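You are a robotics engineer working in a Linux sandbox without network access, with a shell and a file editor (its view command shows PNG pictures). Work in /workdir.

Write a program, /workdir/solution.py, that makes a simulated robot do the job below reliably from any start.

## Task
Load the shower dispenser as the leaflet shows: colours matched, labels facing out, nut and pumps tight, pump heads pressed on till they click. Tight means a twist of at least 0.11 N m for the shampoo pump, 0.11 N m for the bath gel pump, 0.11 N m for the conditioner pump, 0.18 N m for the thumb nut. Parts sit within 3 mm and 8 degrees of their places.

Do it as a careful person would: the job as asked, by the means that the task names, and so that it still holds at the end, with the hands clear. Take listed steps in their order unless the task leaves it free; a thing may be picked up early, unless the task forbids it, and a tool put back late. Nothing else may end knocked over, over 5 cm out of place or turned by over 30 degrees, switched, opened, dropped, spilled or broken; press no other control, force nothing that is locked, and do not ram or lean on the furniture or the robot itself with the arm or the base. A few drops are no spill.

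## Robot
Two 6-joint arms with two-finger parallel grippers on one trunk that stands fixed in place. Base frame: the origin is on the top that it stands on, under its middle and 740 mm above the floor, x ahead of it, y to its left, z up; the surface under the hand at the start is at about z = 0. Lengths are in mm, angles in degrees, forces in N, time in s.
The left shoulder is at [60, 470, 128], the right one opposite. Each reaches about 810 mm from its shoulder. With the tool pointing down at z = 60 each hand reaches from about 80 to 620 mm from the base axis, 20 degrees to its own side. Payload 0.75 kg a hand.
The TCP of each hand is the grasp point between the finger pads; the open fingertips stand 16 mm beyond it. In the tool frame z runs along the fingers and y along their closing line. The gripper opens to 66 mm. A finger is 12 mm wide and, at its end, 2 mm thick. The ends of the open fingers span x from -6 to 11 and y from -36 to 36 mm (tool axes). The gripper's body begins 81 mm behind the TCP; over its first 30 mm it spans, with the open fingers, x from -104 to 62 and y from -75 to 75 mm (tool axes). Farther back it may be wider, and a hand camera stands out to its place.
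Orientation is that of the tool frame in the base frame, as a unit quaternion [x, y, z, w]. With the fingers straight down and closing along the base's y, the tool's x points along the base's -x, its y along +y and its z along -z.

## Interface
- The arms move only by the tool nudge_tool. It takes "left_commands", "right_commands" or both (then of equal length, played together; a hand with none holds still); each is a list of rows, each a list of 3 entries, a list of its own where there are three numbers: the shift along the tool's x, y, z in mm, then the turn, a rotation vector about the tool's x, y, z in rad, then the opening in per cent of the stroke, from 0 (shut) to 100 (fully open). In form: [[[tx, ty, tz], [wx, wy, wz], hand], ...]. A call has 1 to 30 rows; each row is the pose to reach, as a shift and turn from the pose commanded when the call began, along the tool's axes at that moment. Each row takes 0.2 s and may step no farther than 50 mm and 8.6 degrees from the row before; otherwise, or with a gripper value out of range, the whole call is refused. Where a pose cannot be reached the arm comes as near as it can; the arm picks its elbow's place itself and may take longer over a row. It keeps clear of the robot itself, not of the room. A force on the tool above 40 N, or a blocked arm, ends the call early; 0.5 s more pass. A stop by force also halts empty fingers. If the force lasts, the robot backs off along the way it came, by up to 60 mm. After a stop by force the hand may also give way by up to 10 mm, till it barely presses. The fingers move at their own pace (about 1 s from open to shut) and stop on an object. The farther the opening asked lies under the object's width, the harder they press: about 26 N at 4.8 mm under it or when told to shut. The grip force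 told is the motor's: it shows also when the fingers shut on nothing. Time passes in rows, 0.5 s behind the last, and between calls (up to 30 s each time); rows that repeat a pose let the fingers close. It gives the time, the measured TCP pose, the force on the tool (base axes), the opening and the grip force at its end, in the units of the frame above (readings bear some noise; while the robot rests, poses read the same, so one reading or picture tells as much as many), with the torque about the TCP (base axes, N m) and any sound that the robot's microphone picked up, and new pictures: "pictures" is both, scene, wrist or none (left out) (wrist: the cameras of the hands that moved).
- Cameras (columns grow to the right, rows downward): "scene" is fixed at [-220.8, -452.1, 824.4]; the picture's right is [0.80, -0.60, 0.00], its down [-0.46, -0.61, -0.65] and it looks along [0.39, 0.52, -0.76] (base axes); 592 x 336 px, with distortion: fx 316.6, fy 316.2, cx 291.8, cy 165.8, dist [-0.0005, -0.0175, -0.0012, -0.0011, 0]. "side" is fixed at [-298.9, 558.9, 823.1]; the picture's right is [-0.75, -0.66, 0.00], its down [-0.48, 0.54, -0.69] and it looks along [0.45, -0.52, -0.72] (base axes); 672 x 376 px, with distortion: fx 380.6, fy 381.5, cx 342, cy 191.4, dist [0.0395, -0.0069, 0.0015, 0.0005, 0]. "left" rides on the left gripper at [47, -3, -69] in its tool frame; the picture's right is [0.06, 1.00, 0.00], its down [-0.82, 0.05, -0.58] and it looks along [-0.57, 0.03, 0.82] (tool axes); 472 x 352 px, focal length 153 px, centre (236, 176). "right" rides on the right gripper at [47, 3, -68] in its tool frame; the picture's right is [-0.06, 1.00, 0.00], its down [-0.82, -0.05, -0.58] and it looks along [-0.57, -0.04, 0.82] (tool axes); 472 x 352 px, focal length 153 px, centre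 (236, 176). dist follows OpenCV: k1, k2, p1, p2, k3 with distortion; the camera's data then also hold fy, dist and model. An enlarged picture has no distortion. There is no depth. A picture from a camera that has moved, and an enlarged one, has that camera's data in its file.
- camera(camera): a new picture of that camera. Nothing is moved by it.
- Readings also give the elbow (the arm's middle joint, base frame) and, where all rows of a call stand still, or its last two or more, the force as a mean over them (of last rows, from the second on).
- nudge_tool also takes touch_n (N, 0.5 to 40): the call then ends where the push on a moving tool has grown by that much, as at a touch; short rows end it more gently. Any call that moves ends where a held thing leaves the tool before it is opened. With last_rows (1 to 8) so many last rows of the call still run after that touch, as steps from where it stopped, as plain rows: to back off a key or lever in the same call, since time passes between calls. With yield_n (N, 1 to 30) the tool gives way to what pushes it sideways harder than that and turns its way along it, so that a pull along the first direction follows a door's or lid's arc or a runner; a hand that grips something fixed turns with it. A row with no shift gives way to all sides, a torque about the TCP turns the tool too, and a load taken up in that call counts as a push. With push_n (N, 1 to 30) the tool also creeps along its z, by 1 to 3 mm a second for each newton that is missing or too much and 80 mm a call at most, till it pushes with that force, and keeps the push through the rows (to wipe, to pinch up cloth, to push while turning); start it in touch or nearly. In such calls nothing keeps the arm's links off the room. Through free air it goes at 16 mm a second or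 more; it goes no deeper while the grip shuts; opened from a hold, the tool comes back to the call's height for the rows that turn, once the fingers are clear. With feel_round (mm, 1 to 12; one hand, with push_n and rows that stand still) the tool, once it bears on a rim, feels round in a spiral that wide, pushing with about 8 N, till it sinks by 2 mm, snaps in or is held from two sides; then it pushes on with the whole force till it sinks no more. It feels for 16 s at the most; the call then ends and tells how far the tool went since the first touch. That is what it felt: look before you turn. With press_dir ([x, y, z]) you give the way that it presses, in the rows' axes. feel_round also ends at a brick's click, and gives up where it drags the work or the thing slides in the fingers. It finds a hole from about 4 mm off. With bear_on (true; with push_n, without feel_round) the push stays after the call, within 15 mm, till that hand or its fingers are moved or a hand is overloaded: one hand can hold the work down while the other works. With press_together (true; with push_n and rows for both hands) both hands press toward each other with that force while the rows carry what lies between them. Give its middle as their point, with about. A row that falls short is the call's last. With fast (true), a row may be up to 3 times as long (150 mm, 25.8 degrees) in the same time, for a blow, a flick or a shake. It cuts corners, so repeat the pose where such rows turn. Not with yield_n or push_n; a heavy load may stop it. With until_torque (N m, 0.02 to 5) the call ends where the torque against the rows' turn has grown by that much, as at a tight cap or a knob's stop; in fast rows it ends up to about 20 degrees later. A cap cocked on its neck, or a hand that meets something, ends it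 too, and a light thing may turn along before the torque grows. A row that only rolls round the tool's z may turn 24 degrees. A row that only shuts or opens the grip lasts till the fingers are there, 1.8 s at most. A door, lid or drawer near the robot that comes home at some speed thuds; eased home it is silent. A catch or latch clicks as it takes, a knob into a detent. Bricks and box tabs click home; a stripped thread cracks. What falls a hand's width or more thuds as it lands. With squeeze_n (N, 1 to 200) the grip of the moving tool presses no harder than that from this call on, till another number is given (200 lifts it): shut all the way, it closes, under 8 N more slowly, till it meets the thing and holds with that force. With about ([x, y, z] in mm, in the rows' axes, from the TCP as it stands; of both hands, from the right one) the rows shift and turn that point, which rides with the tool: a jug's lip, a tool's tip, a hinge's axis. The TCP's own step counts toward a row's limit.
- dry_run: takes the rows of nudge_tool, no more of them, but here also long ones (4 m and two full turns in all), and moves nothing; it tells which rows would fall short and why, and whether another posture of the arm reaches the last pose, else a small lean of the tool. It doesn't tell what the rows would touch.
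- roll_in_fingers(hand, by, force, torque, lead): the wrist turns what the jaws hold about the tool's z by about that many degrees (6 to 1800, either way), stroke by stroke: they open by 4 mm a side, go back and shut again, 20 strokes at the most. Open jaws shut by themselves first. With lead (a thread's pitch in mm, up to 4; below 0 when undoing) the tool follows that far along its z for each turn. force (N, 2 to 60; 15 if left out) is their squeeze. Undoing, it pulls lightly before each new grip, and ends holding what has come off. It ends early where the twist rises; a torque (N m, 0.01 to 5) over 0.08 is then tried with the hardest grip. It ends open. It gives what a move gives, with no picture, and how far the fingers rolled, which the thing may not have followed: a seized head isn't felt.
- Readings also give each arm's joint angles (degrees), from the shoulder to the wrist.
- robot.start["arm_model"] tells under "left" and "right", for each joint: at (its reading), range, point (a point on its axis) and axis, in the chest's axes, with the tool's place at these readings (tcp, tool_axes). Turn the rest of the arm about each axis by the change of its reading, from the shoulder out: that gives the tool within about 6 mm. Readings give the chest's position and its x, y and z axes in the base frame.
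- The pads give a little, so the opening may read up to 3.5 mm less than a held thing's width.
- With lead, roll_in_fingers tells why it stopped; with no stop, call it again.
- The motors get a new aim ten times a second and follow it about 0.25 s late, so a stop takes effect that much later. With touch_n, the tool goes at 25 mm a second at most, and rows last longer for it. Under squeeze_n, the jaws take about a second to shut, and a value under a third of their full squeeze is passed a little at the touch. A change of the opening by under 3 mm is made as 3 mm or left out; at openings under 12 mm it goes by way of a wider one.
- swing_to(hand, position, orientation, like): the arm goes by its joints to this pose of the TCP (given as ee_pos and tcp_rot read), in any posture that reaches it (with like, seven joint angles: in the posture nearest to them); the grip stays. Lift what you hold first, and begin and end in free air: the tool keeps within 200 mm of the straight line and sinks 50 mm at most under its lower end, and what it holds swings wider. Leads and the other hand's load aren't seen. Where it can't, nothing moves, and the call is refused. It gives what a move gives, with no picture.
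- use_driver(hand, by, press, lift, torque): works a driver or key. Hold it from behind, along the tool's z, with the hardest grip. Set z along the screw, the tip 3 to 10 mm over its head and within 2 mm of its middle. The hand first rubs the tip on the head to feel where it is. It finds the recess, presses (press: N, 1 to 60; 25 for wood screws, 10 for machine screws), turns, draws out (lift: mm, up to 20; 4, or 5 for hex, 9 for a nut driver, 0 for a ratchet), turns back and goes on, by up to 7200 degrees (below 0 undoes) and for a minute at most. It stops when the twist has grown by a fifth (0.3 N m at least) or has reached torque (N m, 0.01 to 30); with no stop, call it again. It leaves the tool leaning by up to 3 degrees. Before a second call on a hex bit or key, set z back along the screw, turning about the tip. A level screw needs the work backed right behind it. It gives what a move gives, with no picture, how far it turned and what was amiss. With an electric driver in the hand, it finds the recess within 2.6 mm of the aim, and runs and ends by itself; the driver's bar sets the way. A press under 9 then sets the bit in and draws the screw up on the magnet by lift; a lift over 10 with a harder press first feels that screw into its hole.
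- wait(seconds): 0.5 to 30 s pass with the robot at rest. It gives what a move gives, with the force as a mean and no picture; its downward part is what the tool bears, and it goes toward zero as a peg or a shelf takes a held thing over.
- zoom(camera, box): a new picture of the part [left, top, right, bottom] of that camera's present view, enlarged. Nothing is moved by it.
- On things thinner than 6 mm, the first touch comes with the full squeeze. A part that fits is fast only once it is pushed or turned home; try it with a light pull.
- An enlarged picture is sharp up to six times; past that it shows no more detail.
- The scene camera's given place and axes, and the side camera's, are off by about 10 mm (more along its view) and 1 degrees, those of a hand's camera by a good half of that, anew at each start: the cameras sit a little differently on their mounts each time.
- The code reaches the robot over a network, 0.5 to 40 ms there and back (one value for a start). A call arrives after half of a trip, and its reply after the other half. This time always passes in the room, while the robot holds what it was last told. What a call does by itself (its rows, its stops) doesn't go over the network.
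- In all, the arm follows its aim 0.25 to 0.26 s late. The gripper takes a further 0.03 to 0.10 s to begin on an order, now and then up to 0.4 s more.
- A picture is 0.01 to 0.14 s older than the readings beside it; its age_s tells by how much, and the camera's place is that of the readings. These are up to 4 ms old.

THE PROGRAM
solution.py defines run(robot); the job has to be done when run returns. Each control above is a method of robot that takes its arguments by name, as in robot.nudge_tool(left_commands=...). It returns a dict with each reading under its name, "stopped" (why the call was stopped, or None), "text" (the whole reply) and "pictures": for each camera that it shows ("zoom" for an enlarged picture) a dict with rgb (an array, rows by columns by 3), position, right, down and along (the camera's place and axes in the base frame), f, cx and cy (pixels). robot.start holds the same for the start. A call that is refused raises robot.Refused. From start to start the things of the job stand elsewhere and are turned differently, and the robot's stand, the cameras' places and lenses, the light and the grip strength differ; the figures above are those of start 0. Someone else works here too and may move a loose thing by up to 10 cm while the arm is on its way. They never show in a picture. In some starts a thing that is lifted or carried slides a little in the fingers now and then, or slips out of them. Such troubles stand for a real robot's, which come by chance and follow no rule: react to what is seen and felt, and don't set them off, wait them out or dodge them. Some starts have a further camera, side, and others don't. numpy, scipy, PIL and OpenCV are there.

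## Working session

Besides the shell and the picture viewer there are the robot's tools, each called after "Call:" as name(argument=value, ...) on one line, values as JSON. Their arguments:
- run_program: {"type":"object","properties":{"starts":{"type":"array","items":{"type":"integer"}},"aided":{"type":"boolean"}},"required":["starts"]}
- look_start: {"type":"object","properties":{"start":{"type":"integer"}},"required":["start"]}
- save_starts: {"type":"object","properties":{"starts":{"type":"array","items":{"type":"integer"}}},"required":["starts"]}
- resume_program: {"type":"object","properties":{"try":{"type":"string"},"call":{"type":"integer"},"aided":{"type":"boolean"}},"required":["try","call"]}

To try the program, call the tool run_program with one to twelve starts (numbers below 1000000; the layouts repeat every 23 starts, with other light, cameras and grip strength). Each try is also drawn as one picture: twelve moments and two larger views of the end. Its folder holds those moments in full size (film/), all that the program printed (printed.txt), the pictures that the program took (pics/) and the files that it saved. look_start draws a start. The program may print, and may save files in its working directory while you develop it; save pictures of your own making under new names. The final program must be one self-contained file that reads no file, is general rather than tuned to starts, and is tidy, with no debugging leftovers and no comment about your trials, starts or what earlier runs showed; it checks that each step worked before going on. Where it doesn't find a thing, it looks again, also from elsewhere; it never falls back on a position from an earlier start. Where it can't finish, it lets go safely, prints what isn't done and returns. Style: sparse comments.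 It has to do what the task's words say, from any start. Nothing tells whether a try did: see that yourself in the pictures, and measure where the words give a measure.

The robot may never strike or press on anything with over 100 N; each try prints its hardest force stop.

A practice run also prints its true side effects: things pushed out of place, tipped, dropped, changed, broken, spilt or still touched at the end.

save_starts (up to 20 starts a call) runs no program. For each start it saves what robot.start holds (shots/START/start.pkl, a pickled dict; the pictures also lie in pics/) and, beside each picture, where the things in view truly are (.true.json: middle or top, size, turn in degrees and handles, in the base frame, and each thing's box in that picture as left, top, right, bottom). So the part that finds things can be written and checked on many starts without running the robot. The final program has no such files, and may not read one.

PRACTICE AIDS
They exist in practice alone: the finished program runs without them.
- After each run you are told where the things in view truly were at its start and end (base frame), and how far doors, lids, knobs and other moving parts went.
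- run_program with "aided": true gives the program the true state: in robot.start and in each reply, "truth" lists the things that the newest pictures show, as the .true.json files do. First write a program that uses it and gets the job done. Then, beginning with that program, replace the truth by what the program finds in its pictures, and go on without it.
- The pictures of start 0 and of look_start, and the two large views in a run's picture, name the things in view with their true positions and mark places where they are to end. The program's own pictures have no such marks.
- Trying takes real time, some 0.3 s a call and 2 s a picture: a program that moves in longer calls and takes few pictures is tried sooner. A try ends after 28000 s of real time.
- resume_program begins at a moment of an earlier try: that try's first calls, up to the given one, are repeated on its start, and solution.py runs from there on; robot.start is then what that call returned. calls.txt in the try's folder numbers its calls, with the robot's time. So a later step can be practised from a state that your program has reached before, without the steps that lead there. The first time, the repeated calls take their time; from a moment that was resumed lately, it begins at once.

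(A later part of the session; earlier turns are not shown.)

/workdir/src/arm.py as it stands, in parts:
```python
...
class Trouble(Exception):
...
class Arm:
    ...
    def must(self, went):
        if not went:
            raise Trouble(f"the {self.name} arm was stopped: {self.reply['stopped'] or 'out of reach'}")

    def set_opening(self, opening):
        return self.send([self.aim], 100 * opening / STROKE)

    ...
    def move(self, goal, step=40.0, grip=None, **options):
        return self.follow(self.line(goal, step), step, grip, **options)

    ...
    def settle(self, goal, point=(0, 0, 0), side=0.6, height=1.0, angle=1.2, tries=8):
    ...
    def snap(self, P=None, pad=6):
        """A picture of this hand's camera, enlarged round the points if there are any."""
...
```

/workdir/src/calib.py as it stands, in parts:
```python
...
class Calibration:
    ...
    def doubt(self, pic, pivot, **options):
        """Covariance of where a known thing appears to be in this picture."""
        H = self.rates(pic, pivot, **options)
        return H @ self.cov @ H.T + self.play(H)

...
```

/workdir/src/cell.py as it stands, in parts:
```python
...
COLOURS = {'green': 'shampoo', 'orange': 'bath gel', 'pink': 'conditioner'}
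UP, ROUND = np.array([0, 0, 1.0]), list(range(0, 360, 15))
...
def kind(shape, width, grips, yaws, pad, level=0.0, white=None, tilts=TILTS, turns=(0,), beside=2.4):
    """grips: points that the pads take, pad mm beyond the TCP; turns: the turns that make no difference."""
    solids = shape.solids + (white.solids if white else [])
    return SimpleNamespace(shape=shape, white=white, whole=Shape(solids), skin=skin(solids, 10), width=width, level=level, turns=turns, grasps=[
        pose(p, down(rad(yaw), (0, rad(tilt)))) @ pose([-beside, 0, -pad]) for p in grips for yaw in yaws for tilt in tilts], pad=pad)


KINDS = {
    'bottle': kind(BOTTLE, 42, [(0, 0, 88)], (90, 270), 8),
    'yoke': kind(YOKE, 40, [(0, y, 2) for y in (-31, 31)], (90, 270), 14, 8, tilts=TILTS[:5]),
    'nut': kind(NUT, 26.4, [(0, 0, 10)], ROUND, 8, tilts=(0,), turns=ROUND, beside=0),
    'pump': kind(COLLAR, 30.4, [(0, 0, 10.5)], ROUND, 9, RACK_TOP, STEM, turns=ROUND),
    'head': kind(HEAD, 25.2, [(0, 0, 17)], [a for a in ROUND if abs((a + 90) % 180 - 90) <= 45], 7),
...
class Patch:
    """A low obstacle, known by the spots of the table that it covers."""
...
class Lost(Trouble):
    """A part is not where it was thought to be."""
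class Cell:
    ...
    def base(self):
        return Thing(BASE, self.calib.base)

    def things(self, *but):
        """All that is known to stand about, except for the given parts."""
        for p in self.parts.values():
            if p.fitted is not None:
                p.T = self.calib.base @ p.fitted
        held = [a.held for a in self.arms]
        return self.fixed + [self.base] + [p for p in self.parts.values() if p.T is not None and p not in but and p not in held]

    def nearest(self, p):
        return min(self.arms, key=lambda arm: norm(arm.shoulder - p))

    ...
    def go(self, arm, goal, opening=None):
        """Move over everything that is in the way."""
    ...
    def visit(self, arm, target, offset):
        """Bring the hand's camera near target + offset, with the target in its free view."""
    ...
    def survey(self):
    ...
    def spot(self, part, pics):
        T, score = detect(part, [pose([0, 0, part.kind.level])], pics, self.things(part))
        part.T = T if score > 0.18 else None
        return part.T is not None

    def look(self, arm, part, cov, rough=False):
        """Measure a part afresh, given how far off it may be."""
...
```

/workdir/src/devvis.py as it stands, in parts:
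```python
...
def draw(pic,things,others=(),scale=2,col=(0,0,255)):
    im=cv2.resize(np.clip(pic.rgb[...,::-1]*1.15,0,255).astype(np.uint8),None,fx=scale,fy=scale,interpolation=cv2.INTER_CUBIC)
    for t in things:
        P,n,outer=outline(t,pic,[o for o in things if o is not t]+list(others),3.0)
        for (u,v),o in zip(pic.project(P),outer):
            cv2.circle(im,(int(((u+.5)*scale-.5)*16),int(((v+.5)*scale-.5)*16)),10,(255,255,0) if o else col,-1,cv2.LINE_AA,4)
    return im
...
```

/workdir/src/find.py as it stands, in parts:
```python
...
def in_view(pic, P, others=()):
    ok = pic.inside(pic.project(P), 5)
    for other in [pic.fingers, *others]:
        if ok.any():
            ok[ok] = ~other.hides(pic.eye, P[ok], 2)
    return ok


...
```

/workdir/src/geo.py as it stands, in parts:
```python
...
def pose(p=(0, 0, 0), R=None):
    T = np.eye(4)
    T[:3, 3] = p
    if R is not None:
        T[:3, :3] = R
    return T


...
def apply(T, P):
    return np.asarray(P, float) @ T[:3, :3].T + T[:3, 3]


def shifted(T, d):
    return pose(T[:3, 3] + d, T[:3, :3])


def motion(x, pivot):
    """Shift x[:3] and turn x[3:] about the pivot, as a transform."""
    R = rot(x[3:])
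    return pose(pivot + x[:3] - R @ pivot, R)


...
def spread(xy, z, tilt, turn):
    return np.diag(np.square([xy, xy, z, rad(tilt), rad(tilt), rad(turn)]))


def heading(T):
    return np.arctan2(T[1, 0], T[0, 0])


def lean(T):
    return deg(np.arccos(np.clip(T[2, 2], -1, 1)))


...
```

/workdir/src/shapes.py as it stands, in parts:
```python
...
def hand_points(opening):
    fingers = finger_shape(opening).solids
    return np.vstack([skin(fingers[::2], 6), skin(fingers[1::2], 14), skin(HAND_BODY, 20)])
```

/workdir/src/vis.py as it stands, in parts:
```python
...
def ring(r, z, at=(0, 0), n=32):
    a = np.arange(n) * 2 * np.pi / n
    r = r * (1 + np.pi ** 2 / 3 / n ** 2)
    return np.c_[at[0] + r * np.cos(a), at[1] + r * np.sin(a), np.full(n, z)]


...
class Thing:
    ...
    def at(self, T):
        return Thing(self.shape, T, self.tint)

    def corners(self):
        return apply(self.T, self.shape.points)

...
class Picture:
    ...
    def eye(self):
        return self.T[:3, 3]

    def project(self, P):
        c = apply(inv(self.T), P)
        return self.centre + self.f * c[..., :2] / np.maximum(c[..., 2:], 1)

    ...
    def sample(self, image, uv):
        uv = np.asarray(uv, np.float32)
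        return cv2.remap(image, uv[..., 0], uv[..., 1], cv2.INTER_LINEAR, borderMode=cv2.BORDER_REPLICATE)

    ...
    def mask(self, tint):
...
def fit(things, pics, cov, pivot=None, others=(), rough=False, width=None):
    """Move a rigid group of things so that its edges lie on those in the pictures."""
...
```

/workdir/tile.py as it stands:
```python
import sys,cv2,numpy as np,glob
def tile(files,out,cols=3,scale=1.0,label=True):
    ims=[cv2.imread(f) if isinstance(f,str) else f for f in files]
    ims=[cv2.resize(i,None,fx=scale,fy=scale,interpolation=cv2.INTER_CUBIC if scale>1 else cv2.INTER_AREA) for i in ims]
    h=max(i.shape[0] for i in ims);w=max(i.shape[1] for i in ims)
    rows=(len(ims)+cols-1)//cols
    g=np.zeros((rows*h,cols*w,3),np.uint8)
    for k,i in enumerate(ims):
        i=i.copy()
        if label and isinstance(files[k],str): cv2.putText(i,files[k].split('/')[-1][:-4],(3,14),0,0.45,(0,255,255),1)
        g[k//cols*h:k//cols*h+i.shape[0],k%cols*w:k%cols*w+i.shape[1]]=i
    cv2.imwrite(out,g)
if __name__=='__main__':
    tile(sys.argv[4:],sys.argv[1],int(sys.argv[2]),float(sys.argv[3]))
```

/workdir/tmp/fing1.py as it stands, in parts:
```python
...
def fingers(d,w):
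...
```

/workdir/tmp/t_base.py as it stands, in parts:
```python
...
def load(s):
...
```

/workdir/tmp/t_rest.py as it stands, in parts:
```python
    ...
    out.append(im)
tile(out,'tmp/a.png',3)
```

```bash
cd /workdir; sed -i 's/T, score = detect(part, \[pose/T, score = detect(part.pieces()[0], [pose/' src/cell.py
cat > src/job.py <<'EOF'
from cell import *


# ---------------------------------------------------------------- the job

MOUTH = {'bottle': 26.0, 'yoke': 19.9, 'nut': 9.1, 'pump': 10.0, 'head': 14.0}
STAGES = {'bottle': (30, 8, 3), 'yoke': (28, 8, 3), 'nut': (28, 10, 3), 'pump': (118, 40, 12, 3), 'head': (30, 10, 3)}


def upright(T, z):
    return pose([*T[:2, 3], z], rz(heading(T)))


class Job(Cell):
    def seat(self, part):
        """Where the part belongs, in the base's frame."""
        if part.sort == 'bottle':
            return pose([0, self.pocket[part.tint], FLOOR])
        if part.sort == 'yoke':
            holes = np.array([(0, self.pocket[t]) for t in COLOURS] + [(STUD_X, 0)])
            pegs = np.array([apply(self.parts['bottle', t].fitted, [0, 0, NECK])[:2] for t in COLOURS] + [(STUD_X, 0)])
            A = np.vstack([[[1, 0, -y], [0, 1, x]] for x, y in holes])
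            x, y, turn = np.linalg.lstsq(A, (pegs - holes).ravel(), rcond=None)[0]
            return pose([x, y, FLOOR + SHOULDER], rz(turn))
        if part.sort == 'nut':
            return pose([STUD_X, 0, FLOOR + SHOULDER + 5])
        if part.sort == 'pump':
            return pose(apply(self.parts['bottle', part.tint].fitted, [0, 0, NECK - 10]))
        return pose(apply(self.parts['pump', part.tint].fitted, [0, 0, 20]))

    def stance(self, arm, part, T, rise):
        """The cost of having the hand at this pose: nearness to obstacles and to the ends of its reach."""
        slack = min(arm.slack(T), arm.slack(shifted(T, rise * UP)))
        if slack < 0.5:
            return np.inf
        P = hand_points(round(part.kind.width + 10))
        gaps = np.minimum(self.gaps(apply(T, P), part), self.gaps(apply(shifted(T, 30 * UP), P), part))
        room = gaps[:-1].min()
        return (max(0, 14 - room) / 5) ** 2 + 20 * max(0, 2 - room) + max(0, -gaps[-1]) / 12 + 4 / (1 + slack) + (arm.ik(T)[5] / 1.6) ** 2

    def plan(self, part, seat, arms=None):
        """The arm, its grasp and the turned seat that suit both the part's place and its seat."""
        best, costs = (np.inf,), {}
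        rises = RACK_TOP + 4 if part.sort == 'pump' else 40, MOUTH[part.sort] + STAGES[part.sort][0]
        for arm, grasp in itertools.product(arms or self.arms, part.kind.grasps):
            cost = ((180 - lean(grasp)) / 14) ** 2
            if cost < best[0]:
                cost += self.stance(arm, part, part.T @ grasp, rises[0])
            for turn in part.kind.turns if cost < best[0] else ():
                turned = seat @ pose(R=rz(rad(turn)))
                key = arm.name, (np.round(turned @ grasp, 2) + 0.0).tobytes()
                if key not in costs:
                    costs[key] = self.stance(arm, part, self.calib.base @ turned @ grasp, rises[1])
                if cost + costs[key] < best[0]:
                    best = cost + costs[key], arm, grasp, turned
        if best[0] > 60:
            raise Trouble(f'no hand can bring the {part.name} to its place')
        return best[1:]

    def inspect(self, part):
        """Look at a loose part from above."""
        arm, yoke = self.nearest(part.T[:3, 3]), part.sort == 'yoke'
        top = apply(part.T, [0, 0, part.shape.points[:, 2].max()])
        self.visit(arm, top, (260 if yoke else 190) * UP)
        self.look(arm, part, spread(6, 5, 7, 5) if yoke else spread(6, 0.5, 0.2, 10), rough=True)
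        pic = self.look(arm, part, spread(2, 3, 3, 2) if yoke else spread(2, 0.5, 0.2, 2))
        if yoke:
            spots = np.stack(np.meshgrid(*(c + np.arange(-100, 100, 3.0) for c in part.T[:2, 3]), 14.0), -1).reshape(-1, 3)
            wood = in_view(pic, spots, self.things()) & (pic.sample(pic.mask('wood'), pic.project(spots)[None])[0] > 0.6)
            self.rest = [Patch(spots[wood, :2], 14)]
        if part.sort == 'bottle':
            self.find_label(arm, part)

    def find_label(self, arm, part):
        """Turn the bottle's frame to the face that has a label between coloured bands."""
        spots = np.array([[(-21, y, z) for y in (-12, -4, 4, 12) for z in zs] for zs in ((48, 65, 84), (18, 30, 97))]).reshape(-1, 3)
        pics = self.shots + [arm.snap()]
        for _ in range(4):
            faces, signs, seen = [part.T @ pose(R=rz(k * np.pi / 2)) for k in range(4)], np.zeros(4), np.zeros(4)
            for (k, T), pic in itertools.product(enumerate(faces), pics):
                P = apply(T, spots)
                way = pic.eye - P.mean(0)
                weight = -T[:3, 0] @ way / norm(way) ** 2 * 300
                if weight > 0.2 and in_view(pic, P, self.things(part)).all():
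                    label, band = pic.sample(pic.mask(part.tint), pic.project(P)[None]).reshape(2, -1).mean(1)
                    signs[k], seen[k] = signs[k] + weight * (band - label), seen[k] + weight
            signs /= seen + 0.1
            if np.sort(signs)[-1] > 0.2 + max(0, np.sort(signs)[-2]):
                part.T = faces[signs.argmax()]
                return
            T = faces[np.argmin(seen - [0.1 * F[:3, 0] @ self.calib.base[:3, 0] for F in faces])]
            self.visit(arm, apply(T, [0, 0, 70]), 190 * UP - 130 * T[:3, 0])
            self.look(arm, part, spread(2, 0.5, 0.2, 2))
            pics.append(arm.snap(part.corners()))
        raise Trouble(f'the label of the {part.name} is not to be seen')

    def take(self, arm, part, grasp):
        """Come down round the part, shut the fingers and lift it clear."""
        width, yoke = part.kind.width, part.sort == 'yoke'
        self.go(arm, shifted(part.T @ grasp, 40 * UP), width + 16)
        for rise in (40 if part.sort == 'bottle' else 28), 6:
            self.look(arm, part, spread(3, 2, 1.5, 2) if yoke else spread(3, 0.5, 0.2, 2))
            goal = shifted(part.T @ grasp, rise * UP)
            arm.must(arm.move(goal, 15))
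            arm.settle(goal, side=1.5, height=2.5, angle=2, tries=3)
        self.look(arm, part, spread(1.5, 1.5, 1, 1) if yoke else spread(1.5, 0.5, 0.2, 1))
        goal = part.T @ grasp
        if yoke:
            arm.settle(shifted(goal, 6 * UP), side=0.8, height=2)
            arm.set_opening(width + 6)
            goal = goal @ pose([0, 0, min(0, apply(goal, hand_points(round(width + 6)))[:, 2].min() - part.corners()[:, 2].min() + 1)])
        arm.must(arm.move(goal, 6))
        arm.settle(goal, (0, 0, part.kind.pad), side=0.7, height=0.8, tries=5)
        arm.set_opening(0)
        if abs(arm.opening - width + 1.5) > 4:
            raise Lost(f'the fingers missed the {part.name}')
        hold = inv(arm.T) @ part.T
        centring = gap(inv(grasp), hold) * [0, 1, 0, 1, 0, len(part.kind.turns) == 1]
        arm.held, arm.hold = part, motion(-centring, np.array([0, 0, part.kind.pad])) @ hold
        arm.hold[1, 3] -= apply(arm.hold @ grasp, [0, 0, part.kind.pad])[1]
        arm.must(arm.move(shifted(arm.T, (RACK_TOP + 2 if part.sort == 'pump' else 40) * UP), 15))

    def look_in_hand(self, arm, pics, others=()):
        """Measure how the held part sits in the fingers."""
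        part, tool = arm.held, pics[0].tool
        axes = np.kron(np.eye(2), tool[:3, :3])
        pieces, pivot = part.pieces(tool @ arm.hold), apply(tool, [0, 0, part.kind.pad])
        fits = [fit(pieces, pics, axes @ np.diag(np.square([x, 0.4, z, rad(0.5), rad(tip), rad(0.6)])) @ axes.T, pivot, [pics[0].fingers, *others], rough)
                for x, z, tip, rough in ((1, 1, 1, False), (3, 6, 7, True))]
        found = max(fits, key=lambda f: f.share + 0.06 * (f is fits[0]))
        if found.share < 0.45 or arm.opening < part.kind.width - 6:
            raise Lost(f'the {part.name} has slipped')
        arm.hold = inv(tool) @ found.move @ tool @ arm.hold

    def home(self, arm, seat):
        """Look at the held part and the dispenser together; gives the tool's pose with the part on its seat."""
        part = arm.held
        group = [self.base] + [t for p in self.things() if getattr(p, 'fitted', None) is not None for t in p.pieces()]
        mouth = apply(self.calib.base @ seat, MOUTH[part.sort] * UP)
        held = Thing(part.shape, arm.T @ arm.hold)
        pics = [arm.snap(np.vstack([t.corners() for t in group])), arm.snap(part.pieces(held.T)[0].corners())]
        if part.sort != 'yoke':
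            pics.append(arm.snap(mouth + ring(26, 0, n=8)))
        self.look_in_hand(arm, pics[1:] if part.sort != 'yoke' else pics)
        held.T = pics[0].tool @ arm.hold
        cov = 3 * self.calib.doubt(pics[0], mouth, base=True) + spread(1, 1.5, 0.4, 0.3)
        found = fit([t.at(arm.drift @ t.T) for t in group], pics[::2], cov, mouth, [pics[0].fingers, held])
        if found.share < 0.45:
            raise Trouble(f'the place for the {part.name} is not to be made out')
        arm.drift = found.move @ arm.drift
        return arm.drift @ self.calib.base @ seat @ inv(arm.hold)

    def line_up(self, arm, seat):
        """Bring the held part to just above its mouth; gives the tool's pose with the part on its seat."""
        sort, arm.drift = arm.held.sort, pose()
        self.look_in_hand(arm, [arm.snap(arm.held.pieces(arm.T @ arm.hold)[0].corners(), 14)])
        rises = [MOUTH[sort] + h for h in STAGES[sort]]
        self.go(arm, shifted(self.calib.base @ seat @ inv(arm.hold), rises[0] * UP))
        angle = 0.35 if sort == 'yoke' else 1.0
        for k, rise in enumerate(rises + rises[-1:] * 4):
            home = self.home(arm, seat)
            goal, tip = shifted(home, rise * UP), arm.hold[:3, 3]
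            miss = arm.miss(goal, tip)
            if k >= len(rises) and norm(miss[:2]) < 0.55 and deg(norm(miss[3:])) < 1.5 * angle:
                break
            if k == 0 and (sort != 'pump' or norm(miss[:2]) < 2):
                continue
            if abs(miss[2]) > 4:
                arm.must(arm.move(goal, 12))
            last = rise == rises[-1]
            arm.settle(goal, tip, 0.4 if last else 1.0, 1.0 if last else 2.0, angle if last else 2 * angle)
        return home

    def let_go(self, arm, rise=45):
        part = arm.held
        arm.set_opening(part.kind.width + 8)
        part.T, arm.held = arm.T @ arm.hold, None
        arm.move(shifted(arm.T, rise * UP), 15)

    def check(self, arm, part, seat, doubt):
        """Measure a part against the rest of the dispenser; gives how far it is off its seat."""
        part.fitted = None
        group = [self.base] + [t for p in self.things(part) if getattr(p, 'fitted', None) is not None for t in p.pieces()]
        part.T = self.calib.base @ seat
        pivot = apply(part.T, part.kind.shape.points.mean(0))
        pics = [arm.snap(np.vstack([t.corners() for t in group])), arm.snap(part.pieces()[0].corners(), 10)]
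        frame = fit(group, pics, 3 * self.calib.doubt(pics[0], pivot, base=True), pivot, [pics[0].fingers, part]).move
        found = fit(part.pieces(frame @ part.T), pics[1:], doubt, pivot, [pics[0].fingers] + [t.at(frame @ t.T) for t in group])
        if found.share < 0.45:
            raise Lost(f'the {part.name} is not on its seat')
        part.fitted = inv(frame @ self.calib.base) @ found.move @ frame @ part.T
        return gap(part.fitted, seat)

    def bring(self, part):
        self.inspect(part)
        arm, grasp, seat = self.plan(part, self.seat(part))
        self.take(arm, part, grasp)
        return arm, seat, self.line_up(arm, seat)

    def slide_in(self, arm, home, sort):
        """Lower the held part through its mouth onto its seat."""
        for rise in MOUTH[sort] - 5, -1.5:
            goal = shifted(home, rise * UP)
            arm.must(arm.move(goal, 4))
            miss = arm.miss(goal)
        return miss

    def load_bottle(self, part):
        arm, seat, home = self.bring(part)
        self.slide_in(arm, home, 'bottle')
        self.let_go(arm, 70)
        self.check(arm, part, seat, spread(0.6, 1, 0.3, 1))

    def load_yoke(self, part):
        arm, seat, home = self.bring(part)
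        self.slide_in(arm, home, 'yoke')
        self.let_go(arm, 70)
        self.rest = []
        self.check(arm, part, seat, spread(0.8, 2, 1, 0.7))

    def steps(self):
        arm = self.nearest(np.mean([self.parts['bottle', t].T[:3, 3] for t in COLOURS], 0))
        far_first = sorted(COLOURS, key=lambda t: -norm(apply(self.calib.base, [0, self.pocket[t], 0]) - arm.shoulder))
        return [('bottle', t) for t in far_first] + [('yoke', 'black')]

    def do(self, key):
        getattr(self, 'load_' + key[0])(self.parts[key])
EOF
cat > src/dev.py <<'EOF'
import sys,os,time,pickle,json,traceback
import job,cell,find,calib,vis
from job import *
from devvis import draw
np.set_printoptions(suppress=True,linewidth=220,precision=2)
class Proxy:
    def __init__(s,robot,n=0): s._r=robot; s.start=robot.start; s.Refused=robot.Refused; s.n=n; s.t=0; s.truth={}; s.spent=0
    def __getattr__(s,n):
        f=getattr(s._r,n)
        def g(**k):
            s.n+=1; t0=time.time(); r=f(**k); s.spent+=time.time()-t0; s.t=r.get('time_s',s.t)
            for t in r.get('truth') or []: s.truth[t['name']]=t
            txt=r.get('text','')
            extra=[l for l in txt.split('\n') if l and not l.startswith(('left','right','time','chest','picture','Picture'))]
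            if n not in('zoom','camera') and (r.get('stopped') or n in('roll_in_fingers','dry_run') or 'out of reach' in txt or 'sound' in txt or 'heard' in txt): log('  !',n,r.get('stopped'),extra)
            return r
        return g
LOG=None; ROBOT=None; DEPTH=[0]; NP=[0]; SAVE=True
def log(*a):
    global LOG
    if LOG is None: LOG=open('log.txt','w')
    print('%4d %5.1f'%(ROBOT.n,ROBOT.t)+'  '*DEPTH[0],*a,file=LOG,flush=True)
def G(g): return '[%s | %s]'%(' '.join('%.1f'%v for v in g[:3]),' '.join('%.1f'%v for v in deg(g[3:])))
_fit=vis.fit
def tfit(things,pics,cov,pivot=None,others=(),rough=False,width=None):
    f=_fit(things,pics,cov,pivot,others,rough,width); NP[0]+=1; who=sys._getframe(1).f_code.co_name
    log('fit#%d'%NP[0],who,things[0].tint,'R' if rough else '','%.2f n%d'%(f.share,f.count),G(f.x),'sd',G(np.sqrt(np.diag(f.cov))))
    if SAVE:
        os.makedirs('fits',exist_ok=True)
        cv2.imwrite('fits/%03d.jpg'%NP[0],np.hstack([draw(p,[t.at(f.move@t.T) for t in things],others,1) for p in pics]),[1,88])
        if SAVE>1: pickle.dump(([(t.T,t.tint,t.shape) for t in things],[(np.uint8(p.rgb),p.T,p.f,p.centre,p.table) for p in pics],cov,pivot,[(o.T,o.tint,o.shape) for o in others],rough,f.x),open('fits/%03d.pkl'%NP[0],'wb'))
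    return f
for m in(job,cell,find,calib): m.fit=tfit
def show(x):
    if isinstance(x,(Part,Arm)): return x.name
    if isinstance(x,np.ndarray): return 'T(%s y%.0f l%.0f)'%(x[:3,3].round(1),deg(heading(x)),lean(x)) if x.shape==(4,4) else G(x) if x.shape==(6,) else str(x) if x.size<8 else '..'
    if isinstance(x,(tuple,list)): return '('+', '.join(show(v) for v in x[:4])+')'
    return '%.1f'%x if isinstance(x,float) else str(x)[:40] if isinstance(x,(str,int,bool,np.bool_,type(None))) else '..'
def trace(cls,name,after=None,head=True):
    f=getattr(cls,name)
    def g(self,*a,**k):
        if head: log('>',name,*map(show,a))
        DEPTH[0]+=head
        try: r=f(self,*a,**k)
        finally: DEPTH[0]-=head
        if after: log('<',name,after(self,r,*a,**k))
        return r
    setattr(cls,name,g)
SKIP='things nearest gaps stance seat tour base go look visit spot see_base park steps do'.split()
for c in(Cell,Job):
    for n in list(vars(c)):
        if callable(vars(c)[n]) and not n.startswith('_') and n not in SKIP: trace(c,n,(lambda s,r,*a,**k:show(r)) if n in('plan','check','slide_in') else None,n not in('home','look_in_hand'))
trace(Job,'home',lambda s,r,arm,*a,**k:'miss '+G(arm.miss(r,arm.hold[:3,3]))+' hold '+show(arm.hold)+' op %.1f'%arm.opening,False)
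trace(Cell,'spot',lambda s,r,p,*a,**k:p.name+' '+show(p.T),False)
trace(Cell,'go',lambda s,r,arm,goal,*a,**k:arm.name+' '+show(goal)+' q%s'%deg(arm.q).round(),False)
trace(Arm,'settle',lambda s,r,goal,point=(0,0,0),*a,**k:str(r)+' '+G(s.miss(goal,point)),False)
trace(Arm,'set_opening',lambda s,r,o:'%.1f -> %.1f %.0fN'%(o,s.opening,s.squeeze),False)
def attach(j,robot):
    j.robot=robot
    for a in j.arms: a.robot=robot
def checkpoint(j,name):
    r=j.robot; attach(j,None)
    for p in j.shots: p.masks={}
    for v in j.calib.views: v[0].masks={}
    try: pickle.dump((j,r.n),open(f'ck_{name}.pkl','wb'))
    finally: attach(j,r)
    log('== checkpoint',name,'call',r.n)
def begin(robot,resume=None):
    global ROBOT
    if resume:
        j,n=pickle.load(open(resume,'rb')); ROBOT=Proxy(robot,n); attach(j,ROBOT)
        for p in j.parts.values(): p.kind=KINDS[p.sort]; p.shape=p.kind.whole
        return j
    ROBOT=Proxy(robot); return Job(ROBOT)
EOF
cat > solution.py <<'EOF'
import sys; sys.path.insert(0,'/workdir/src')
import dev
from dev import *
dev.SAVE=2
def run(robot):
    t0=time.time(); j=begin(robot)
    try:
        j.survey(); checkpoint(j,'survey'); log(j.pocket,j.calib.x[24:],deg(j.calib.x[:6]),deg(j.calib.x[12:18]))
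        for key in j.steps(): j.do(key); checkpoint(j,key[0]+'_'+key[1])
    except Exception: log(traceback.format_exc()); print(traceback.format_exc()[-600:])
    print('real',round(time.time()-t0),'in calls',round(j.robot.spent))
EOF
```

```text
(no output)
```

Call:
run_program(starts=[4], aided=true)

```text
start 4: the program ran to its end; ended at 190 s after 257 calls; force stops 0; side effects: hk yoke is still touched; picture: runs/012_start4/film.png
truly, at the start (base frame, mm): square shampoo bottle middle [302.0, 197.0, 63.0], turned -95.0 degrees; square bath gel bottle middle [179.0, 120.0, 63.0], turned -82.0 degrees; square conditioner bottle middle [215.0, 323.0, 63.0], turned -94.0 degrees; locking yoke middle [63.0, 221.0, 17.0], turned -64.0 degrees; thumb nut middle [60.0, -104.0, 8.0], turned -63.0 degrees; shampoo pump middle [220.0, -382.0, 79.0], turned -90.0 degrees; bath gel pump middle [220.0, -258.0, 79.0], turned -90.0 degrees; conditioner pump middle [220.0, -320.0, 79.0], turned -90.0 degrees; shampoo pump head middle [91.0, -293.0, 11.0], turned -69.0 degrees; bath gel pump head middle [5.0, -343.0, 11.0], turned -61.0 degrees; conditioner pump head middle [125.0, -193.0, 11.0], turned -118.0 degrees; leaflet middle [457.0, -84.0, 133.0], turned -75.0 degrees
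truly, at the end (base frame, mm): square shampoo bottle middle [160.0, 11.0, 71.0], turned -90.0 degrees; square bath gel bottle middle [160.0, -50.0, 71.0], turned -90.0 degrees; square conditioner bottle middle [160.0, -109.0, 71.0], turned -91.0 degrees; locking yoke middle [181.0, -47.0, 159.0], turned -90.0 degrees; thumb nut middle [60.0, -104.0, 8.0], turned -63.0 degrees; shampoo pump middle [220.0, -382.0, 79.0], turned -90.0 degrees; bath gel pump middle [220.0, -258.0, 79.0], turned -90.0 degrees; conditioner pump middle [220.0, -320.0, 79.0], turned -90.0 degrees; shampoo pump head middle [91.0, -293.0, 11.0], turned -69.0 degrees; bath gel pump head middle [5.0, -343.0, 11.0], turned -61.0 degrees; conditioner pump head middle [125.0, -193.0, 11.0], turned -118.0 degrees; leaflet middle [457.0, -84.0, 133.0], turned -75.0 degrees
t)
                      ~~~~~~~~~~~~^^^^^^^^^^^
  File "/workdir/src/dev.py", line 44, in g
    try: r=f(self,*a,**k)
           ~^^^^^^^^^^^^^
  File "/workdir/src/job.py", line 161, in line_up
    home = self.home(arm, seat)
  File "/workdir/src/dev.py", line 44, in g
    try: r=f(self,*a,**k)
           ~^^^^^^^^^^^^^
  File "/workdir/src/dev.py", line 44, in g
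    try: r=f(self,*a,**k)
           ~^^^^^^^^^^^^^
  File "/workdir/src/job.py", line 149, in home
    raise Trouble(f'the place for the {part.name} is not to be made out')
arm.Trouble: the place for the yoke is not to be made out

real 240 in calls 227
```

```bash
cd /workdir; cut -c1-190 runs/012_start4/log.txt | head -150
```

```text
   0   0.0 > survey
   6   7.4   > calibrate left
   7  10.5     < go left T([150.  70. 320.] y103 l180) q[ 78.  14.  53.   0. 112.   0.]
   9  10.5     fit#1 see_fingers black R 1.00 n131 [8.9 -7.3 -2.3 | -0.4 0.2 -0.4] sd [0.1 0.1 0.2 | 0.3 0.3 0.2]
   9  10.5     fit#2 search_base None R 0.95 n224 [-0.9 0.6 5.3 | -1.3 -1.1 0.0] sd [0.5 1.0 2.1 | 0.7 0.8 0.4]
   9  10.5     fit#3 search_base None R 0.77 n211 [0.9 -1.3 0.7 | -1.9 5.4 -0.5] sd [0.6 1.2 2.6 | 0.9 0.9 0.5]
  10  13.6     < go left T([ 60. 180. 320.] y160 l180) q[ 90. -11.  85.   0. 107.  70.]
  12  13.6     fit#4 see_base None R 0.93 n406 [4.5 -3.8 -0.4 | -0.8 -1.5 -0.1] sd [0.3 0.4 0.7 | 0.2 0.2 0.1]
  13  16.0     < go left T([ 80. 300. 320.] y97 l180) q[ 84. -33. 101.  -0. 111.   0.]
  15  16.0     fit#5 see_base None R 0.91 n657 [0.4 1.9 4.5 | 0.3 0.0 0.2] sd [0.2 0.7 0.6 | 0.1 0.1 0.1]
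  16  18.1     < go left T([280. 330. 320.] y148 l180) q[ 33. -16.  89.  -0. 107.   0.]
  18  18.1     fit#6 see_fingers black R 0.99 n130 [0.1 0.1 -0.1 | -0.0 0.0 -0.1] sd [0.1 0.1 0.1 | 0.2 0.2 0.1]
  19  18.1     fit#7 see_base None R 0.94 n824 [-3.9 0.3 -1.5 | 0.5 0.3 0.2] sd [0.1 0.5 0.5 | 0.1 0.1 0.1]
  20  21.5     < go left T([250. 160. 320.] y52 l180) q[ 58.   4.  68.   0. 108. -70.]
  22  21.5     fit#8 see_base None  0.90 n717 [-1.5 -1.0 0.6 | -0.1 0.3 0.0] sd [0.2 0.4 0.5 | 0.1 0.1 0.1]
  23  25.8     < go left T([129.5 -42.3 235.2] y180 l165) q[ 88.  38.  33. -16. 108.  82.]
  25  25.8     fit#9 see_base None  0.94 n1181 [-0.5 0.6 2.4 | -0.0 0.3 0.1] sd [0.1 0.1 0.3 | 0.1 0.2 0.1]
  26  27.6     < go left T([202.4 -10.1 228.6] y-138 l180) q[ 73.  33.  42.   0. 105. 115.]
  28  27.6     fit#10 see_base None  0.98 n926 [-1.1 1.0 1.0 | 0.1 0.3 0.0] sd [0.1 0.1 0.3 | 0.1 0.1 0.1]
  29  28.9     < go left T([253.8 -22.3 216.8] y-131 l165) q[ 63.  33.  44.  14.  97. 114.]
  31  28.9     fit#11 see_base None  0.95 n776 [-1.5 0.7 -0.4 | 0.1 0.2 0.0] sd [0.1 0.1 0.4 | 0.1 0.1 0.1]
  31  28.9   > calibrate right
  32  32.8     < go left T([290. 450. 320.] y180 l180) q[  5. -22.  94.  -0. 108.   5.]
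  33  35.9     < go right T([150. -70. 320.] y-103 l180) q[ 78.  14.  54.   0. 112.  -0.]
  35  35.9     fit#12 see_fingers black R 1.00 n105 [-2.2 -1.1 1.0 | 0.2 0.4 0.2] sd [0.1 0.1 0.1 | 0.3 0.2 0.2]
  35  35.9     fit#13 search_base None R 0.91 n291 [-1.0 -0.1 -0.1 | -0.7 -2.4 -1.9] sd [0.4 0.4 1.6 | 0.6 0.7 0.3]
  35  35.9     fit#14 search_base None R 0.69 n274 [0.1 -0.0 -1.5 | -0.6 5.4 -1.3] sd [0.4 0.5 2.0 | 0.9 0.9 0.4]
  36  39.0     < go right T([  60. -180.  320.] y-160 l180) q[ 90. -11.  84.   0. 107.  70.]
  38  39.0     fit#15 see_base None R 0.85 n781 [4.4 -2.9 -3.9 | -0.7 -0.3 -0.1] sd [0.2 0.2 0.5 | 0.2 0.2 0.1]
  39  41.5     < go right T([  80. -300.  320.] y-97 l180) q[ 83. -33. 101.  -0. 111.  -1.]
  41  41.5     fit#16 see_base None R 0.85 n728 [-0.6 0.7 -2.3 | -0.3 -0.1 -0.0] sd [0.2 0.4 0.5 | 0.2 0.2 0.1]
  42  43.6     < go right T([ 280. -330.  320.] y-148 l180) q[ 33. -16.  90.   0. 106.   1.]
  44  43.6     fit#17 see_fingers black R 1.00 n104 [-0.1 -0.1 0.0 | 0.1 0.1 0.1] sd [0.1 0.1 0.1 | 0.2 0.2 0.1]
  45  43.6     fit#18 see_base None  0.90 n814 [-3.2 3.3 1.5 | 0.1 -0.3 -0.1] sd [0.1 0.4 0.4 | 0.1 0.1 0.1]
  46  46.9     < go right T([ 250. -160.  320.] y-52 l180) q[ 58.   5.  66.   0. 109. -70.]
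  48  46.9     fit#19 see_base None  0.93 n740 [-0.3 -0.2 1.5 | 0.0 -0.2 -0.2] sd [0.2 0.2 0.5 | 0.1 0.2 0.1]
  49  50.4     < go right T([117.7 -23.  236.2] y-151 l165) q[ 88.  12.  74. -13.  86.  59.]
  51  50.4     fit#20 see_base None  0.87 n947 [3.6 -1.2 1.6 | -0.2 -0.2 -0.1] sd [0.2 0.1 0.4 | 0.1 0.2 0.1]
  52  52.5     < go right T([186.8  -8.2 232.2] y-105 l180) q[ 74.  26.  53.  -0. 101.   0.]
  54  52.5     fit#21 see_base None  0.96 n850 [1.2 0.1 2.3 | 0.1 -0.0 -0.1] sd [0.1 0.1 0.4 | 0.1 0.1 0.1]
  55  54.6     < go right T([218.3 -13.8 232.3] y-54 l180) q[ 71.  27.  50.   0. 103. -55.]
  57  54.6     fit#22 see_base None  0.94 n766 [0.5 0.0 1.2 | -0.1 -0.1 -0.0] sd [0.1 0.1 0.4 | 0.1 0.1 0.1]
  57  54.6   > read_tags (.., .., .., ..)
  57  54.6   < spot shampoo bottle T([301.8 197.   -2.4] y-6 l0)
  57  54.6   < spot bath gel bottle T([180.  118.6  -1.8] y7 l0)
  57  54.6   < spot conditioner bottle T([213.9 322.2  -0.6] y-4 l0)
  57  54.6   < spot shampoo pump T([ 216.7 -382.4  112.9] y175 l0)
  57  54.6   < spot bath gel pump T([ 217.6 -257.9  114.8] y-12 l0)
  57  54.6   < spot conditioner pump T([ 217.1 -320.   114.9] y-12 l0)
  57  54.6   < spot yoke T([ 43.6 210.8   9.5] y26 l0)
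  57  54.6   < spot shampoo head T([ 100.4 -289.7    1.8] y20 l0)
  57  54.6   < spot bath gel head T([  12.7 -338.     1.2] y27 l0)
  57  54.6   < spot conditioner head T([ 134.6 -199.3    0.4] y-29 l0)
  57  54.6   < spot nut T([  58.7 -104.7   -0.7] y-59 l0)
  57  54.6 == checkpoint survey call 57
  57  54.6 {'green': 60.0, 'orange': 0, 'pink': -60.0} [158.98 -50.52  -0.  ] [-0.69  0.09  0.27  1.83  0.91 -0.29] [-1.29 -0.93  0.96  2.46  0.03 -2.09]
  57  54.6 > load_bottle conditioner bottle
  57  54.6   > bring conditioner bottle
  57  54.6     > inspect conditioner bottle
  58  62.3       < go right T([ 290. -450.  320.] y180 l180) q[  5. -22.  94.  -0. 107.   5.]
  59  64.0       < go left T([260.4 291.8 244. ] y136 l180) q[ 41. -17. 105.   0.  92.  -2.]
  60  64.0       fit#23 look pink R 0.99 n329 [-0.6 0.6 -1.9 | 0.3 0.2 0.0] sd [0.1 0.1 0.3 | 0.1 0.1 0.2]
  61  64.0       fit#24 look pink  1.00 n377 [-0.1 0.2 0.0 | 0.1 0.1 0.0] sd [0.0 0.0 0.2 | 0.1 0.1 0.2]
  61  64.0       > find_label left conditioner bottle
  62  64.0     > plan conditioner bottle T([  0.  -60.    5.8] y0 l0)
  62  64.0     < plan (left, T([ 0.   0.5 96.3] y90 l160), T([  0.  -60.    5.8] y0 l0))
  62  64.0     > take left conditioner bottle T([ 0.   0.5 96.3] y90 l160)
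  63  66.7       < go left T([213.1 323.7 133.9] y86 l160) q[ 27. -32. 140.  20.  66. -74.]
  64  66.7       fit#25 look pink  0.97 n307 [-1.6 -0.8 -1.2 | -0.1 -0.0 -0.3] sd [0.0 0.1 0.1 | 0.1 0.1 0.3]
  65  67.4       < settle True [0.6 0.2 1.3 | -0.2 -0.3 0.3]
  66  67.4       fit#26 look pink  0.96 n312 [-0.0 -0.3 0.1 | -0.0 0.0 -0.1] sd [0.0 0.1 0.1 | 0.1 0.1 0.3]
  67  68.6       < settle True [0.6 -0.3 0.1 | -0.2 -0.5 -0.1]
  68  68.6       fit#27 look pink  0.94 n298 [-0.3 0.1 0.5 | -0.1 0.0 -0.2] sd [0.0 0.1 0.1 | 0.1 0.1 0.3]
  74  73.0       < settle False [1.1 0.8 0.6 | 0.1 -0.6 0.0]
  75  74.6       < set_opening 0.0 -> 41.1 24N
  76  75.8     > line_up left T([  0.  -60.    5.8] y0 l0)
  77  75.8       fit#28 look_in_hand pink  0.90 n267 [0.1 -0.6 0.6 | -0.2 0.7 -0.2] sd [0.1 0.2 0.1 | 0.1 0.1 0.3]
  77  75.8       fit#29 look_in_hand pink R 0.90 n267 [0.1 -0.6 0.6 | -0.2 0.7 -0.2] sd [0.1 0.2 0.1 | 0.1 0.1 0.3]
  78  80.3       < go left T([ 158.8 -110.3  156.9] y90 l160) q[ 79.  34.  55.   4.  72. -11.]
  81  80.3       fit#30 look_in_hand pink  0.87 n509 [0.0 0.5 0.3 | -0.1 0.0 0.2] sd [0.1 0.1 0.1 | 0.1 0.0 0.2]
  81  80.3       fit#31 look_in_hand pink R 0.87 n509 [0.0 0.5 0.4 | -0.1 0.0 0.2] sd [0.1 0.1 0.1 | 0.1 0.0 0.2]
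  81  80.3       fit#32 home None  0.76 n969 [-0.1 -0.6 2.0 | 0.1 0.4 -0.2] sd [0.1 0.1 0.2 | 0.1 0.1 0.1]
  81  80.3       < home miss [4.5 -5.5 -54.6 | -0.2 0.4 -0.3] hold T([32.4  1.1 89.1] y90 l160) op 41.1
  84  80.3       fit#33 look_in_hand pink  0.86 n507 [0.0 0.1 0.0 | -0.1 0.0 0.0] sd [0.1 0.1 0.1 | 0.1 0.0 0.2]
  84  80.3       fit#34 look_in_hand pink R 0.85 n507 [0.0 0.1 0.0 | -0.1 0.0 0.0] sd [0.1 0.1 0.1 | 0.1 0.0 0.2]
  84  80.3       fit#35 home None  0.77 n968 [0.0 -0.1 0.1 | 0.1 0.1 0.0] sd [0.1 0.1 0.2 | 0.1 0.1 0.1]
  84  80.3       < home miss [4.4 -5.4 -54.5 | -0.1 0.5 -0.4] hold T([32.3  1.1 89.1] y90 l160) op 41.1
  87  83.2       < settle True [-0.1 0.8 -0.5 | 0.2 0.1 0.2]
  90  83.2       fit#36 look_in_hand pink  0.91 n503 [0.0 -0.0 -0.0 | 0.1 0.1 0.1] sd [0.1 0.1 0.1 | 0.1 0.0 0.2]
  90  83.2       fit#37 look_in_hand pink R 0.91 n503 [0.0 -0.0 -0.0 | 0.1 0.1 0.1] sd [0.1 0.1 0.1 | 0.1 0.0 0.2]
  90  83.2       fit#38 home None  0.80 n1097 [-0.9 0.3 1.1 | -0.1 -0.7 -0.2] sd [0.1 0.1 0.1 | 0.1 0.1 0.1]
  90  83.2       < home miss [-0.6 1.0 -33.3 | -0.0 -0.6 -0.1] hold T([32.4  1.  89.1] y90 l160) op 41.1
  99  89.9       < settle False [-0.2 -0.0 0.1 | 0.2 -0.0 0.0]
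 102  89.9       fit#39 look_in_hand pink  0.93 n512 [0.0 -0.1 -0.0 | 0.1 0.0 0.0] sd [0.1 0.1 0.1 | 0.1 0.0 0.2]
 102  89.9       fit#40 look_in_hand pink R 0.92 n512 [0.0 -0.1 -0.0 | 0.1 0.0 0.0] sd [0.1 0.1 0.1 | 0.1 0.0 0.2]
 102  89.9       fit#41 home None  0.74 n1103 [-0.0 0.4 -0.2 | -0.0 -0.3 -0.4] sd [0.1 0.1 0.1 | 0.1 0.1 0.1]
 102  89.9       < home miss [-0.1 0.3 -29.0 | 0.2 -0.4 -0.4] hold T([32.4  1.  89.1] y90 l160) op 41.1
 102  89.9   > slide_in left T([ 157.3 -110.6  103.6] y89 l160) bottle
 104  93.1   < slide_in [-0.4 1.1 -1.1 | 0.5 0.1 -0.2]
 104  93.1   > let_go left 70
 105  94.0     < set_opening 50.0 -> 50.1 0N
 106  95.7   > check left conditioner bottle T([  0.  -60.    5.8] y0 l0) ..
 108  95.7     fit#42 check None  0.75 n1102 [-0.4 -0.3 2.5 | 0.2 0.1 -0.3] sd [0.2 0.1 0.2 | 0.1 0.1 0.1]
 108  95.7     fit#43 check pink  0.88 n259 [0.5 0.2 -1.2 | -0.4 -0.0 -0.3] sd [0.1 0.1 0.2 | 0.2 0.1 0.3]
 108  95.7   < check [0.5 -0.5 -1.2 | -0.4 -0.0 -0.3]
 108  95.7 == checkpoint bottle_pink call 108
 108  95.7 > load_bottle bath gel bottle
 108  95.7   > bring bath gel bottle
 108  95.7     > inspect bath gel bottle
 109  97.6       < go left T([207.1  70.1 242.8] y109 l180) q[70. 14. 69. -0. 98. -1.]
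 110  97.6       fit#44 look orange R 1.00 n359 [-1.4 1.0 -0.3 | 0.3 0.3 1.0] sd [0.0 0.0 0.3 | 0.1 0.1 0.2]
 111  97.6       fit#45 look orange  1.00 n415 [0.1 -0.3 0.2 | -0.0 0.0 0.0] sd [0.0 0.0 0.2 | 0.1 0.1 0.1]
 111  97.6       > find_label left bath gel bottle
 112  97.6     > plan bath gel bottle T([0.  0.  5.8] y0 l0)
 112  97.6     < plan (left, T([-0.  -2.4 96. ] y90 l180), T([0.  0.  5.8] y0 l0))
 112  97.6     > take left bath gel bottle T([-0.  -2.4 96. ] y90 l180)
 113  99.3       < go left T([178.8 117.1 134.1] y98 l180) q[ 71.   5. 103.   0.  73. -11.]
 114  99.3       fit#46 look orange  0.98 n373 [-0.9 -0.4 -0.2 | -0.4 -0.2 -0.3] sd [0.0 0.1 0.1 | 0.1 0.1 0.2]
 116 100.9       < settle True [-0.5 0.8 -0.8 | 0.1 -0.1 -0.2]
 117 100.9       fit#47 look orange  0.98 n387 [0.0 0.1 0.4 | 0.0 -0.0 0.0] sd [0.0 0.1 0.1 | 0.1 0.1 0.2]
 118 102.1       < settle True [0.1 -1.2 0.9 | -0.3 -0.1 0.3]
 119 102.1       fit#48 look orange  0.88 n361 [-0.2 0.2 -0.1 | -0.1 0.0 0.1] sd [0.0 0.1 0.1 | 0.1 0.1 0.2]
 125 106.5       < settle False [-0.0 -0.3 1.4 | -0.2 -0.0 0.1]
 126 108.1       < set_opening 0.0 -> 41.1 24N
 127 109.5     > line_up left T([0.  0.  5.8] y0 l0)
 128 109.5       fit#49 look_in_hand orange  0.90 n318 [0.5 -1.5 0.2 | -0.1 0.4 0.0] sd [0.1 0.1 0.1 | 0.1 0.1 0.3]
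 128 109.5       fit#50 look_in_hand orange R 0.89 n318 [0.5 -1.5 0.2 | -0.1 0.4 0.1] sd [0.1 0.1 0.1 | 0.1 0.1 0.3]
 129 112.2       < go left T([158.7 -51.2 156.2] y90 l180) q[ 79.  38.  47.  -0.  96. -11.]
 132 112.2       fit#51 look_in_hand orange  0.85 n537 [-0.1 0.2 0.2 | -0.0 -0.0 0.2] sd [0.0 0.1 0.1 | 0.0 0.0 0.2]
 132 112.2       fit#52 look_in_hand orange R 0.85 n537 [-0.1 0.2 0.2 | -0.0 -0.0 0.2] sd [0.0 0.1 0.1 | 0.1 0.0 0.2]
 132 112.2       fit#53 home None  0.73 n764 [-0.4 -0.5 1.9 | 0.0 0.3 -0.1] sd [0.1 0.1 0.3 | 0.2 0.2 0.1]
 132 112.2       < home miss [-1.7 -2.7 -54.3 | -0.2 0.4 0.0] hold T([ 0.4  0.1 94.2] y90 l180) op 41.1
 135 112.2       fit#54 look_in_hand orange  0.85 n537 [-0.0 -0.0 0.0 | -0.0 0.0 -0.0] sd [0.0 0.1 0.1 | 0.0 0.0 0.2]
 135 112.2       fit#55 look_in_hand orange R 0.86 n537 [-0.0 -0.0 0.0 | -0.0 0.0 0.0] sd [0.0 0.1 0.1 | 0.0 0.0 0.2]
 135 112.2       fit#56 home None  0.73 n776 [-0.1 -0.2 0.5 | 0.0 0.0 -0.0] sd [0.1 0.1 0.3 | 0.2 0.2 0.1]
 135 112.2       < home miss [-1.7 -2.8 -53.8 | -0.1 0.4 0.0] hold T([ 0.4  0.1 94.1] y90 l180) op 41.1
 137 114.3       < settle True [0.5 -0.0 1.1 | 0.1 0.0 0.2]
 140 114.3       fit#57 look_in_hand orange  0.83 n543 [0.0 -0.0 0.0 | 0.0 -0.1 0.0] sd [0.0 0.1 0.1 | 0.0 0.0 0.2]
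 140 114.3       fit#58 look_in_hand orange R 0.83 n543 [0.0 -0.0 0.0 | 0.0 -0.1 -0.0] sd [0.0 0.1 0.1 | 0.0 0.0 0.2]
 140 114.3       fit#59 home None  0.79 n780 [-0.1 0.2 0.1 | -0.3 -0.2 -0.2] sd [0.1 0.1 0.2 | 0.2 0.1 0.1]
 140 114.3       < home miss [0.4 0.1 -32.9 | -0.2 -0.1 -0.1] hold T([ 0.4  0.2 94.1] y90 l180) op 41.1
 148 120.3       < settle False [-0.1 -0.3 1.5 | -0.6 -0.1 -0.1]
 151 120.3       fit#60 look_in_hand orange  0.86 n543 [0.0 -0.0 -0.1 | 0.0 0.0 0.1] sd [0.0 0.1 0.1 | 0.0 0.0 0.2]
 151 120.3       fit#61 look_in_hand orange R 0.86 n542 [0.0 -0.0 -0.1 | 0.0 0.0 0.1] sd [0.0 0.1 0.1 | 0.0 0.0 0.2]
 151 120.3       fit#62 home None  0.81 n727 [-0.1 0.3 -0.2 | -0.0 -0.0 0.0] sd [0.1 0.1 0.2 | 0.2 0.1 0.1]
 151 120.3       < home miss [-0.2 -0.0 -27.6 | -0.7 -0.1 -0.1] hold T([ 0.4  0.2 94.2] y90 l180) op 41.1
 151 120.3   > slide_in left T([158.1 -51.2 102.2] y89 l180) bottle
 153 123.2   < slide_in [-0.1 0.6 -3.6 | 0.5 0.2 -0.0]
 153 123.2   > let_go left 70
 154 124.1     < set_opening 50.0 -> 50.1 0N
```

```bash
cd /workdir; cat > tmp/fits.py <<'EOF'
import sys,cv2,numpy as np; sys.path[:0]=['.']
run=sys.argv[1]; ims=[]
for n in sys.argv[2:]:
    im=cv2.imread(f'runs/{run}/fits/{int(n):03d}.jpg')
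    for k in range(0,im.shape[1],472):
        x=im[:,k:k+472].copy(); cv2.putText(x,n,(3,14),0,.5,(0,255,255),1); ims.append(x)
from tile import tile
tile(ims,'tmp/a.png',3)
EOF
grep -n -A60 "> load_yoke" runs/012_start4/log.txt | cut -c1-170 | grep -v " R 0" | head -42; grep "< check" runs/012_start4/log.txt
```

```text
220: 234 172.8 > load_yoke yoke
221- 234 172.8   > bring yoke
222- 234 172.8     > inspect yoke
223- 235 174.6       < go left T([ 50.4 155.3 203.1] y86 l180) q[ 91.  -8. 104.  -0.  84.  -2.]
225- 237 174.6       fit#96 look black  0.88 n267 [-0.0 -0.6 0.1 | -0.0 0.1 -0.0] sd [0.1 0.1 0.5 | 0.6 0.9 0.1]
226- 237 174.6     > plan yoke T([  0.1   0.3 111.9] y0 l0)
227- 237 174.6     < plan (left, T([-0.  26.2 15.4] y90 l170), T([  0.1   0.3 111.9] y0 l0))
228- 237 174.6     > take left yoke T([-0.  26.2 15.4] y90 l170)
229- 238 176.9       < go left T([ 30.3 234.6  69. ] y115 l170) q[ 93.  -7. 132.   6.  65.  25.]
230- 239 176.9       fit#97 look black  0.95 n246 [-0.9 0.0 -0.5 | -0.0 -0.3 -0.1] sd [0.1 0.1 0.2 | 0.3 0.5 0.1]
231- 241 178.4       < settle True [-0.7 -0.6 -0.6 | 0.6 -0.2 0.2]
232- 242 178.4       fit#98 look black  0.96 n247 [-0.0 -0.1 0.3 | 0.1 -0.1 -0.0] sd [0.1 0.1 0.2 | 0.3 0.5 0.1]
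233- 244 180.1       < settle True [-0.6 -0.3 1.6 | -0.5 -0.2 -0.1]
234- 245 180.1       fit#99 look black  0.90 n240 [0.1 -0.3 0.1 | -0.0 -0.0 -0.0] sd [0.1 0.1 0.1 | 0.2 0.5 0.1]
235- 245 180.1       < settle True [-0.5 -0.6 1.7 | -0.5 -0.2 -0.1]
236- 246 181.1       < set_opening 46.0 -> 45.9 0N
237- 251 184.7       < settle True [-0.1 -0.4 0.6 | 0.1 -0.7 -0.2]
238- 252 186.1       < set_opening 0.0 -> 39.3 24N
239- 253 187.2     > line_up left T([  0.1   0.3 111.9] y0 l0)
240- 254 187.2       fit#100 look_in_hand black  0.97 n201 [0.8 -1.3 0.1 | -0.3 0.1 -0.2] sd [0.1 0.1 0.2 | 0.2 0.4 0.1]
242- 255 190.1       < go left T([159.2 -22.7 174.1] y92 l170) q[ 79.  41.  39.  -1. 111. -10.]
243- 257 190.1       fit#102 look_in_hand black  0.98 n376 [-0.0 -0.2 0.2 | -0.0 0.1 -0.0] sd [0.0 0.1 0.1 | 0.1 0.4 0.1]
245- 257 190.1       fit#104 home None  0.00 n0 [0.0 0.0 0.0 | 0.0 0.0 0.0] sd [2.3 1.6 2.6 | 0.6 0.5 0.4]
246- 257 190.1 Traceback (most recent call last):
247-  File "solution.py", line 9, in run
248-    for key in j.steps(): j.do(key); checkpoint(j,key[0]+'_'+key[1])
249-                          ~~~~^^^^^
250-  File "/workdir/src/job.py", line 227, in do
251-    getattr(self, 'load_' + key[0])(self.parts[key])
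252-    ~~~~~~~~~~~~~~~~~~~~~~~~~~~~~~~^^^^^^^^^^^^^^^^^
253-  File "/workdir/src/dev.py", line 44, in g
254-    try: r=f(self,*a,**k)
255-           ~^^^^^^^^^^^^^
256-  File "/workdir/src/job.py", line 215, in load_yoke
257-    arm, seat, home = self.bring(part)
258-                      ~~~~~~~~~~^^^^^^
259-  File "/workdir/src/dev.py", line 44, in g
260-    try: r=f(self,*a,**k)
261-           ~^^^^^^^^^^^^^
262-  File "/workdir/src/job.py", line 198, in bring
263-    return arm, seat, self.line_up(arm, seat)
264-                      ~~~~~~~~~~~~^^^^^^^^^^^
 108  95.7   < check [0.5 -0.5 -1.2 | -0.4 -0.0 -0.3]
 157 125.8   < check [0.0 -0.7 -0.7 | -0.4 -0.1 0.3]
 234 172.8   < check [0.3 -0.0 -0.5 | -0.2 -0.1 0.0]
```

```bash
cd /workdir; python3 tmp/fits.py 012_start4 39 41 43 99 102 104 62
```

```text
(no output)
```

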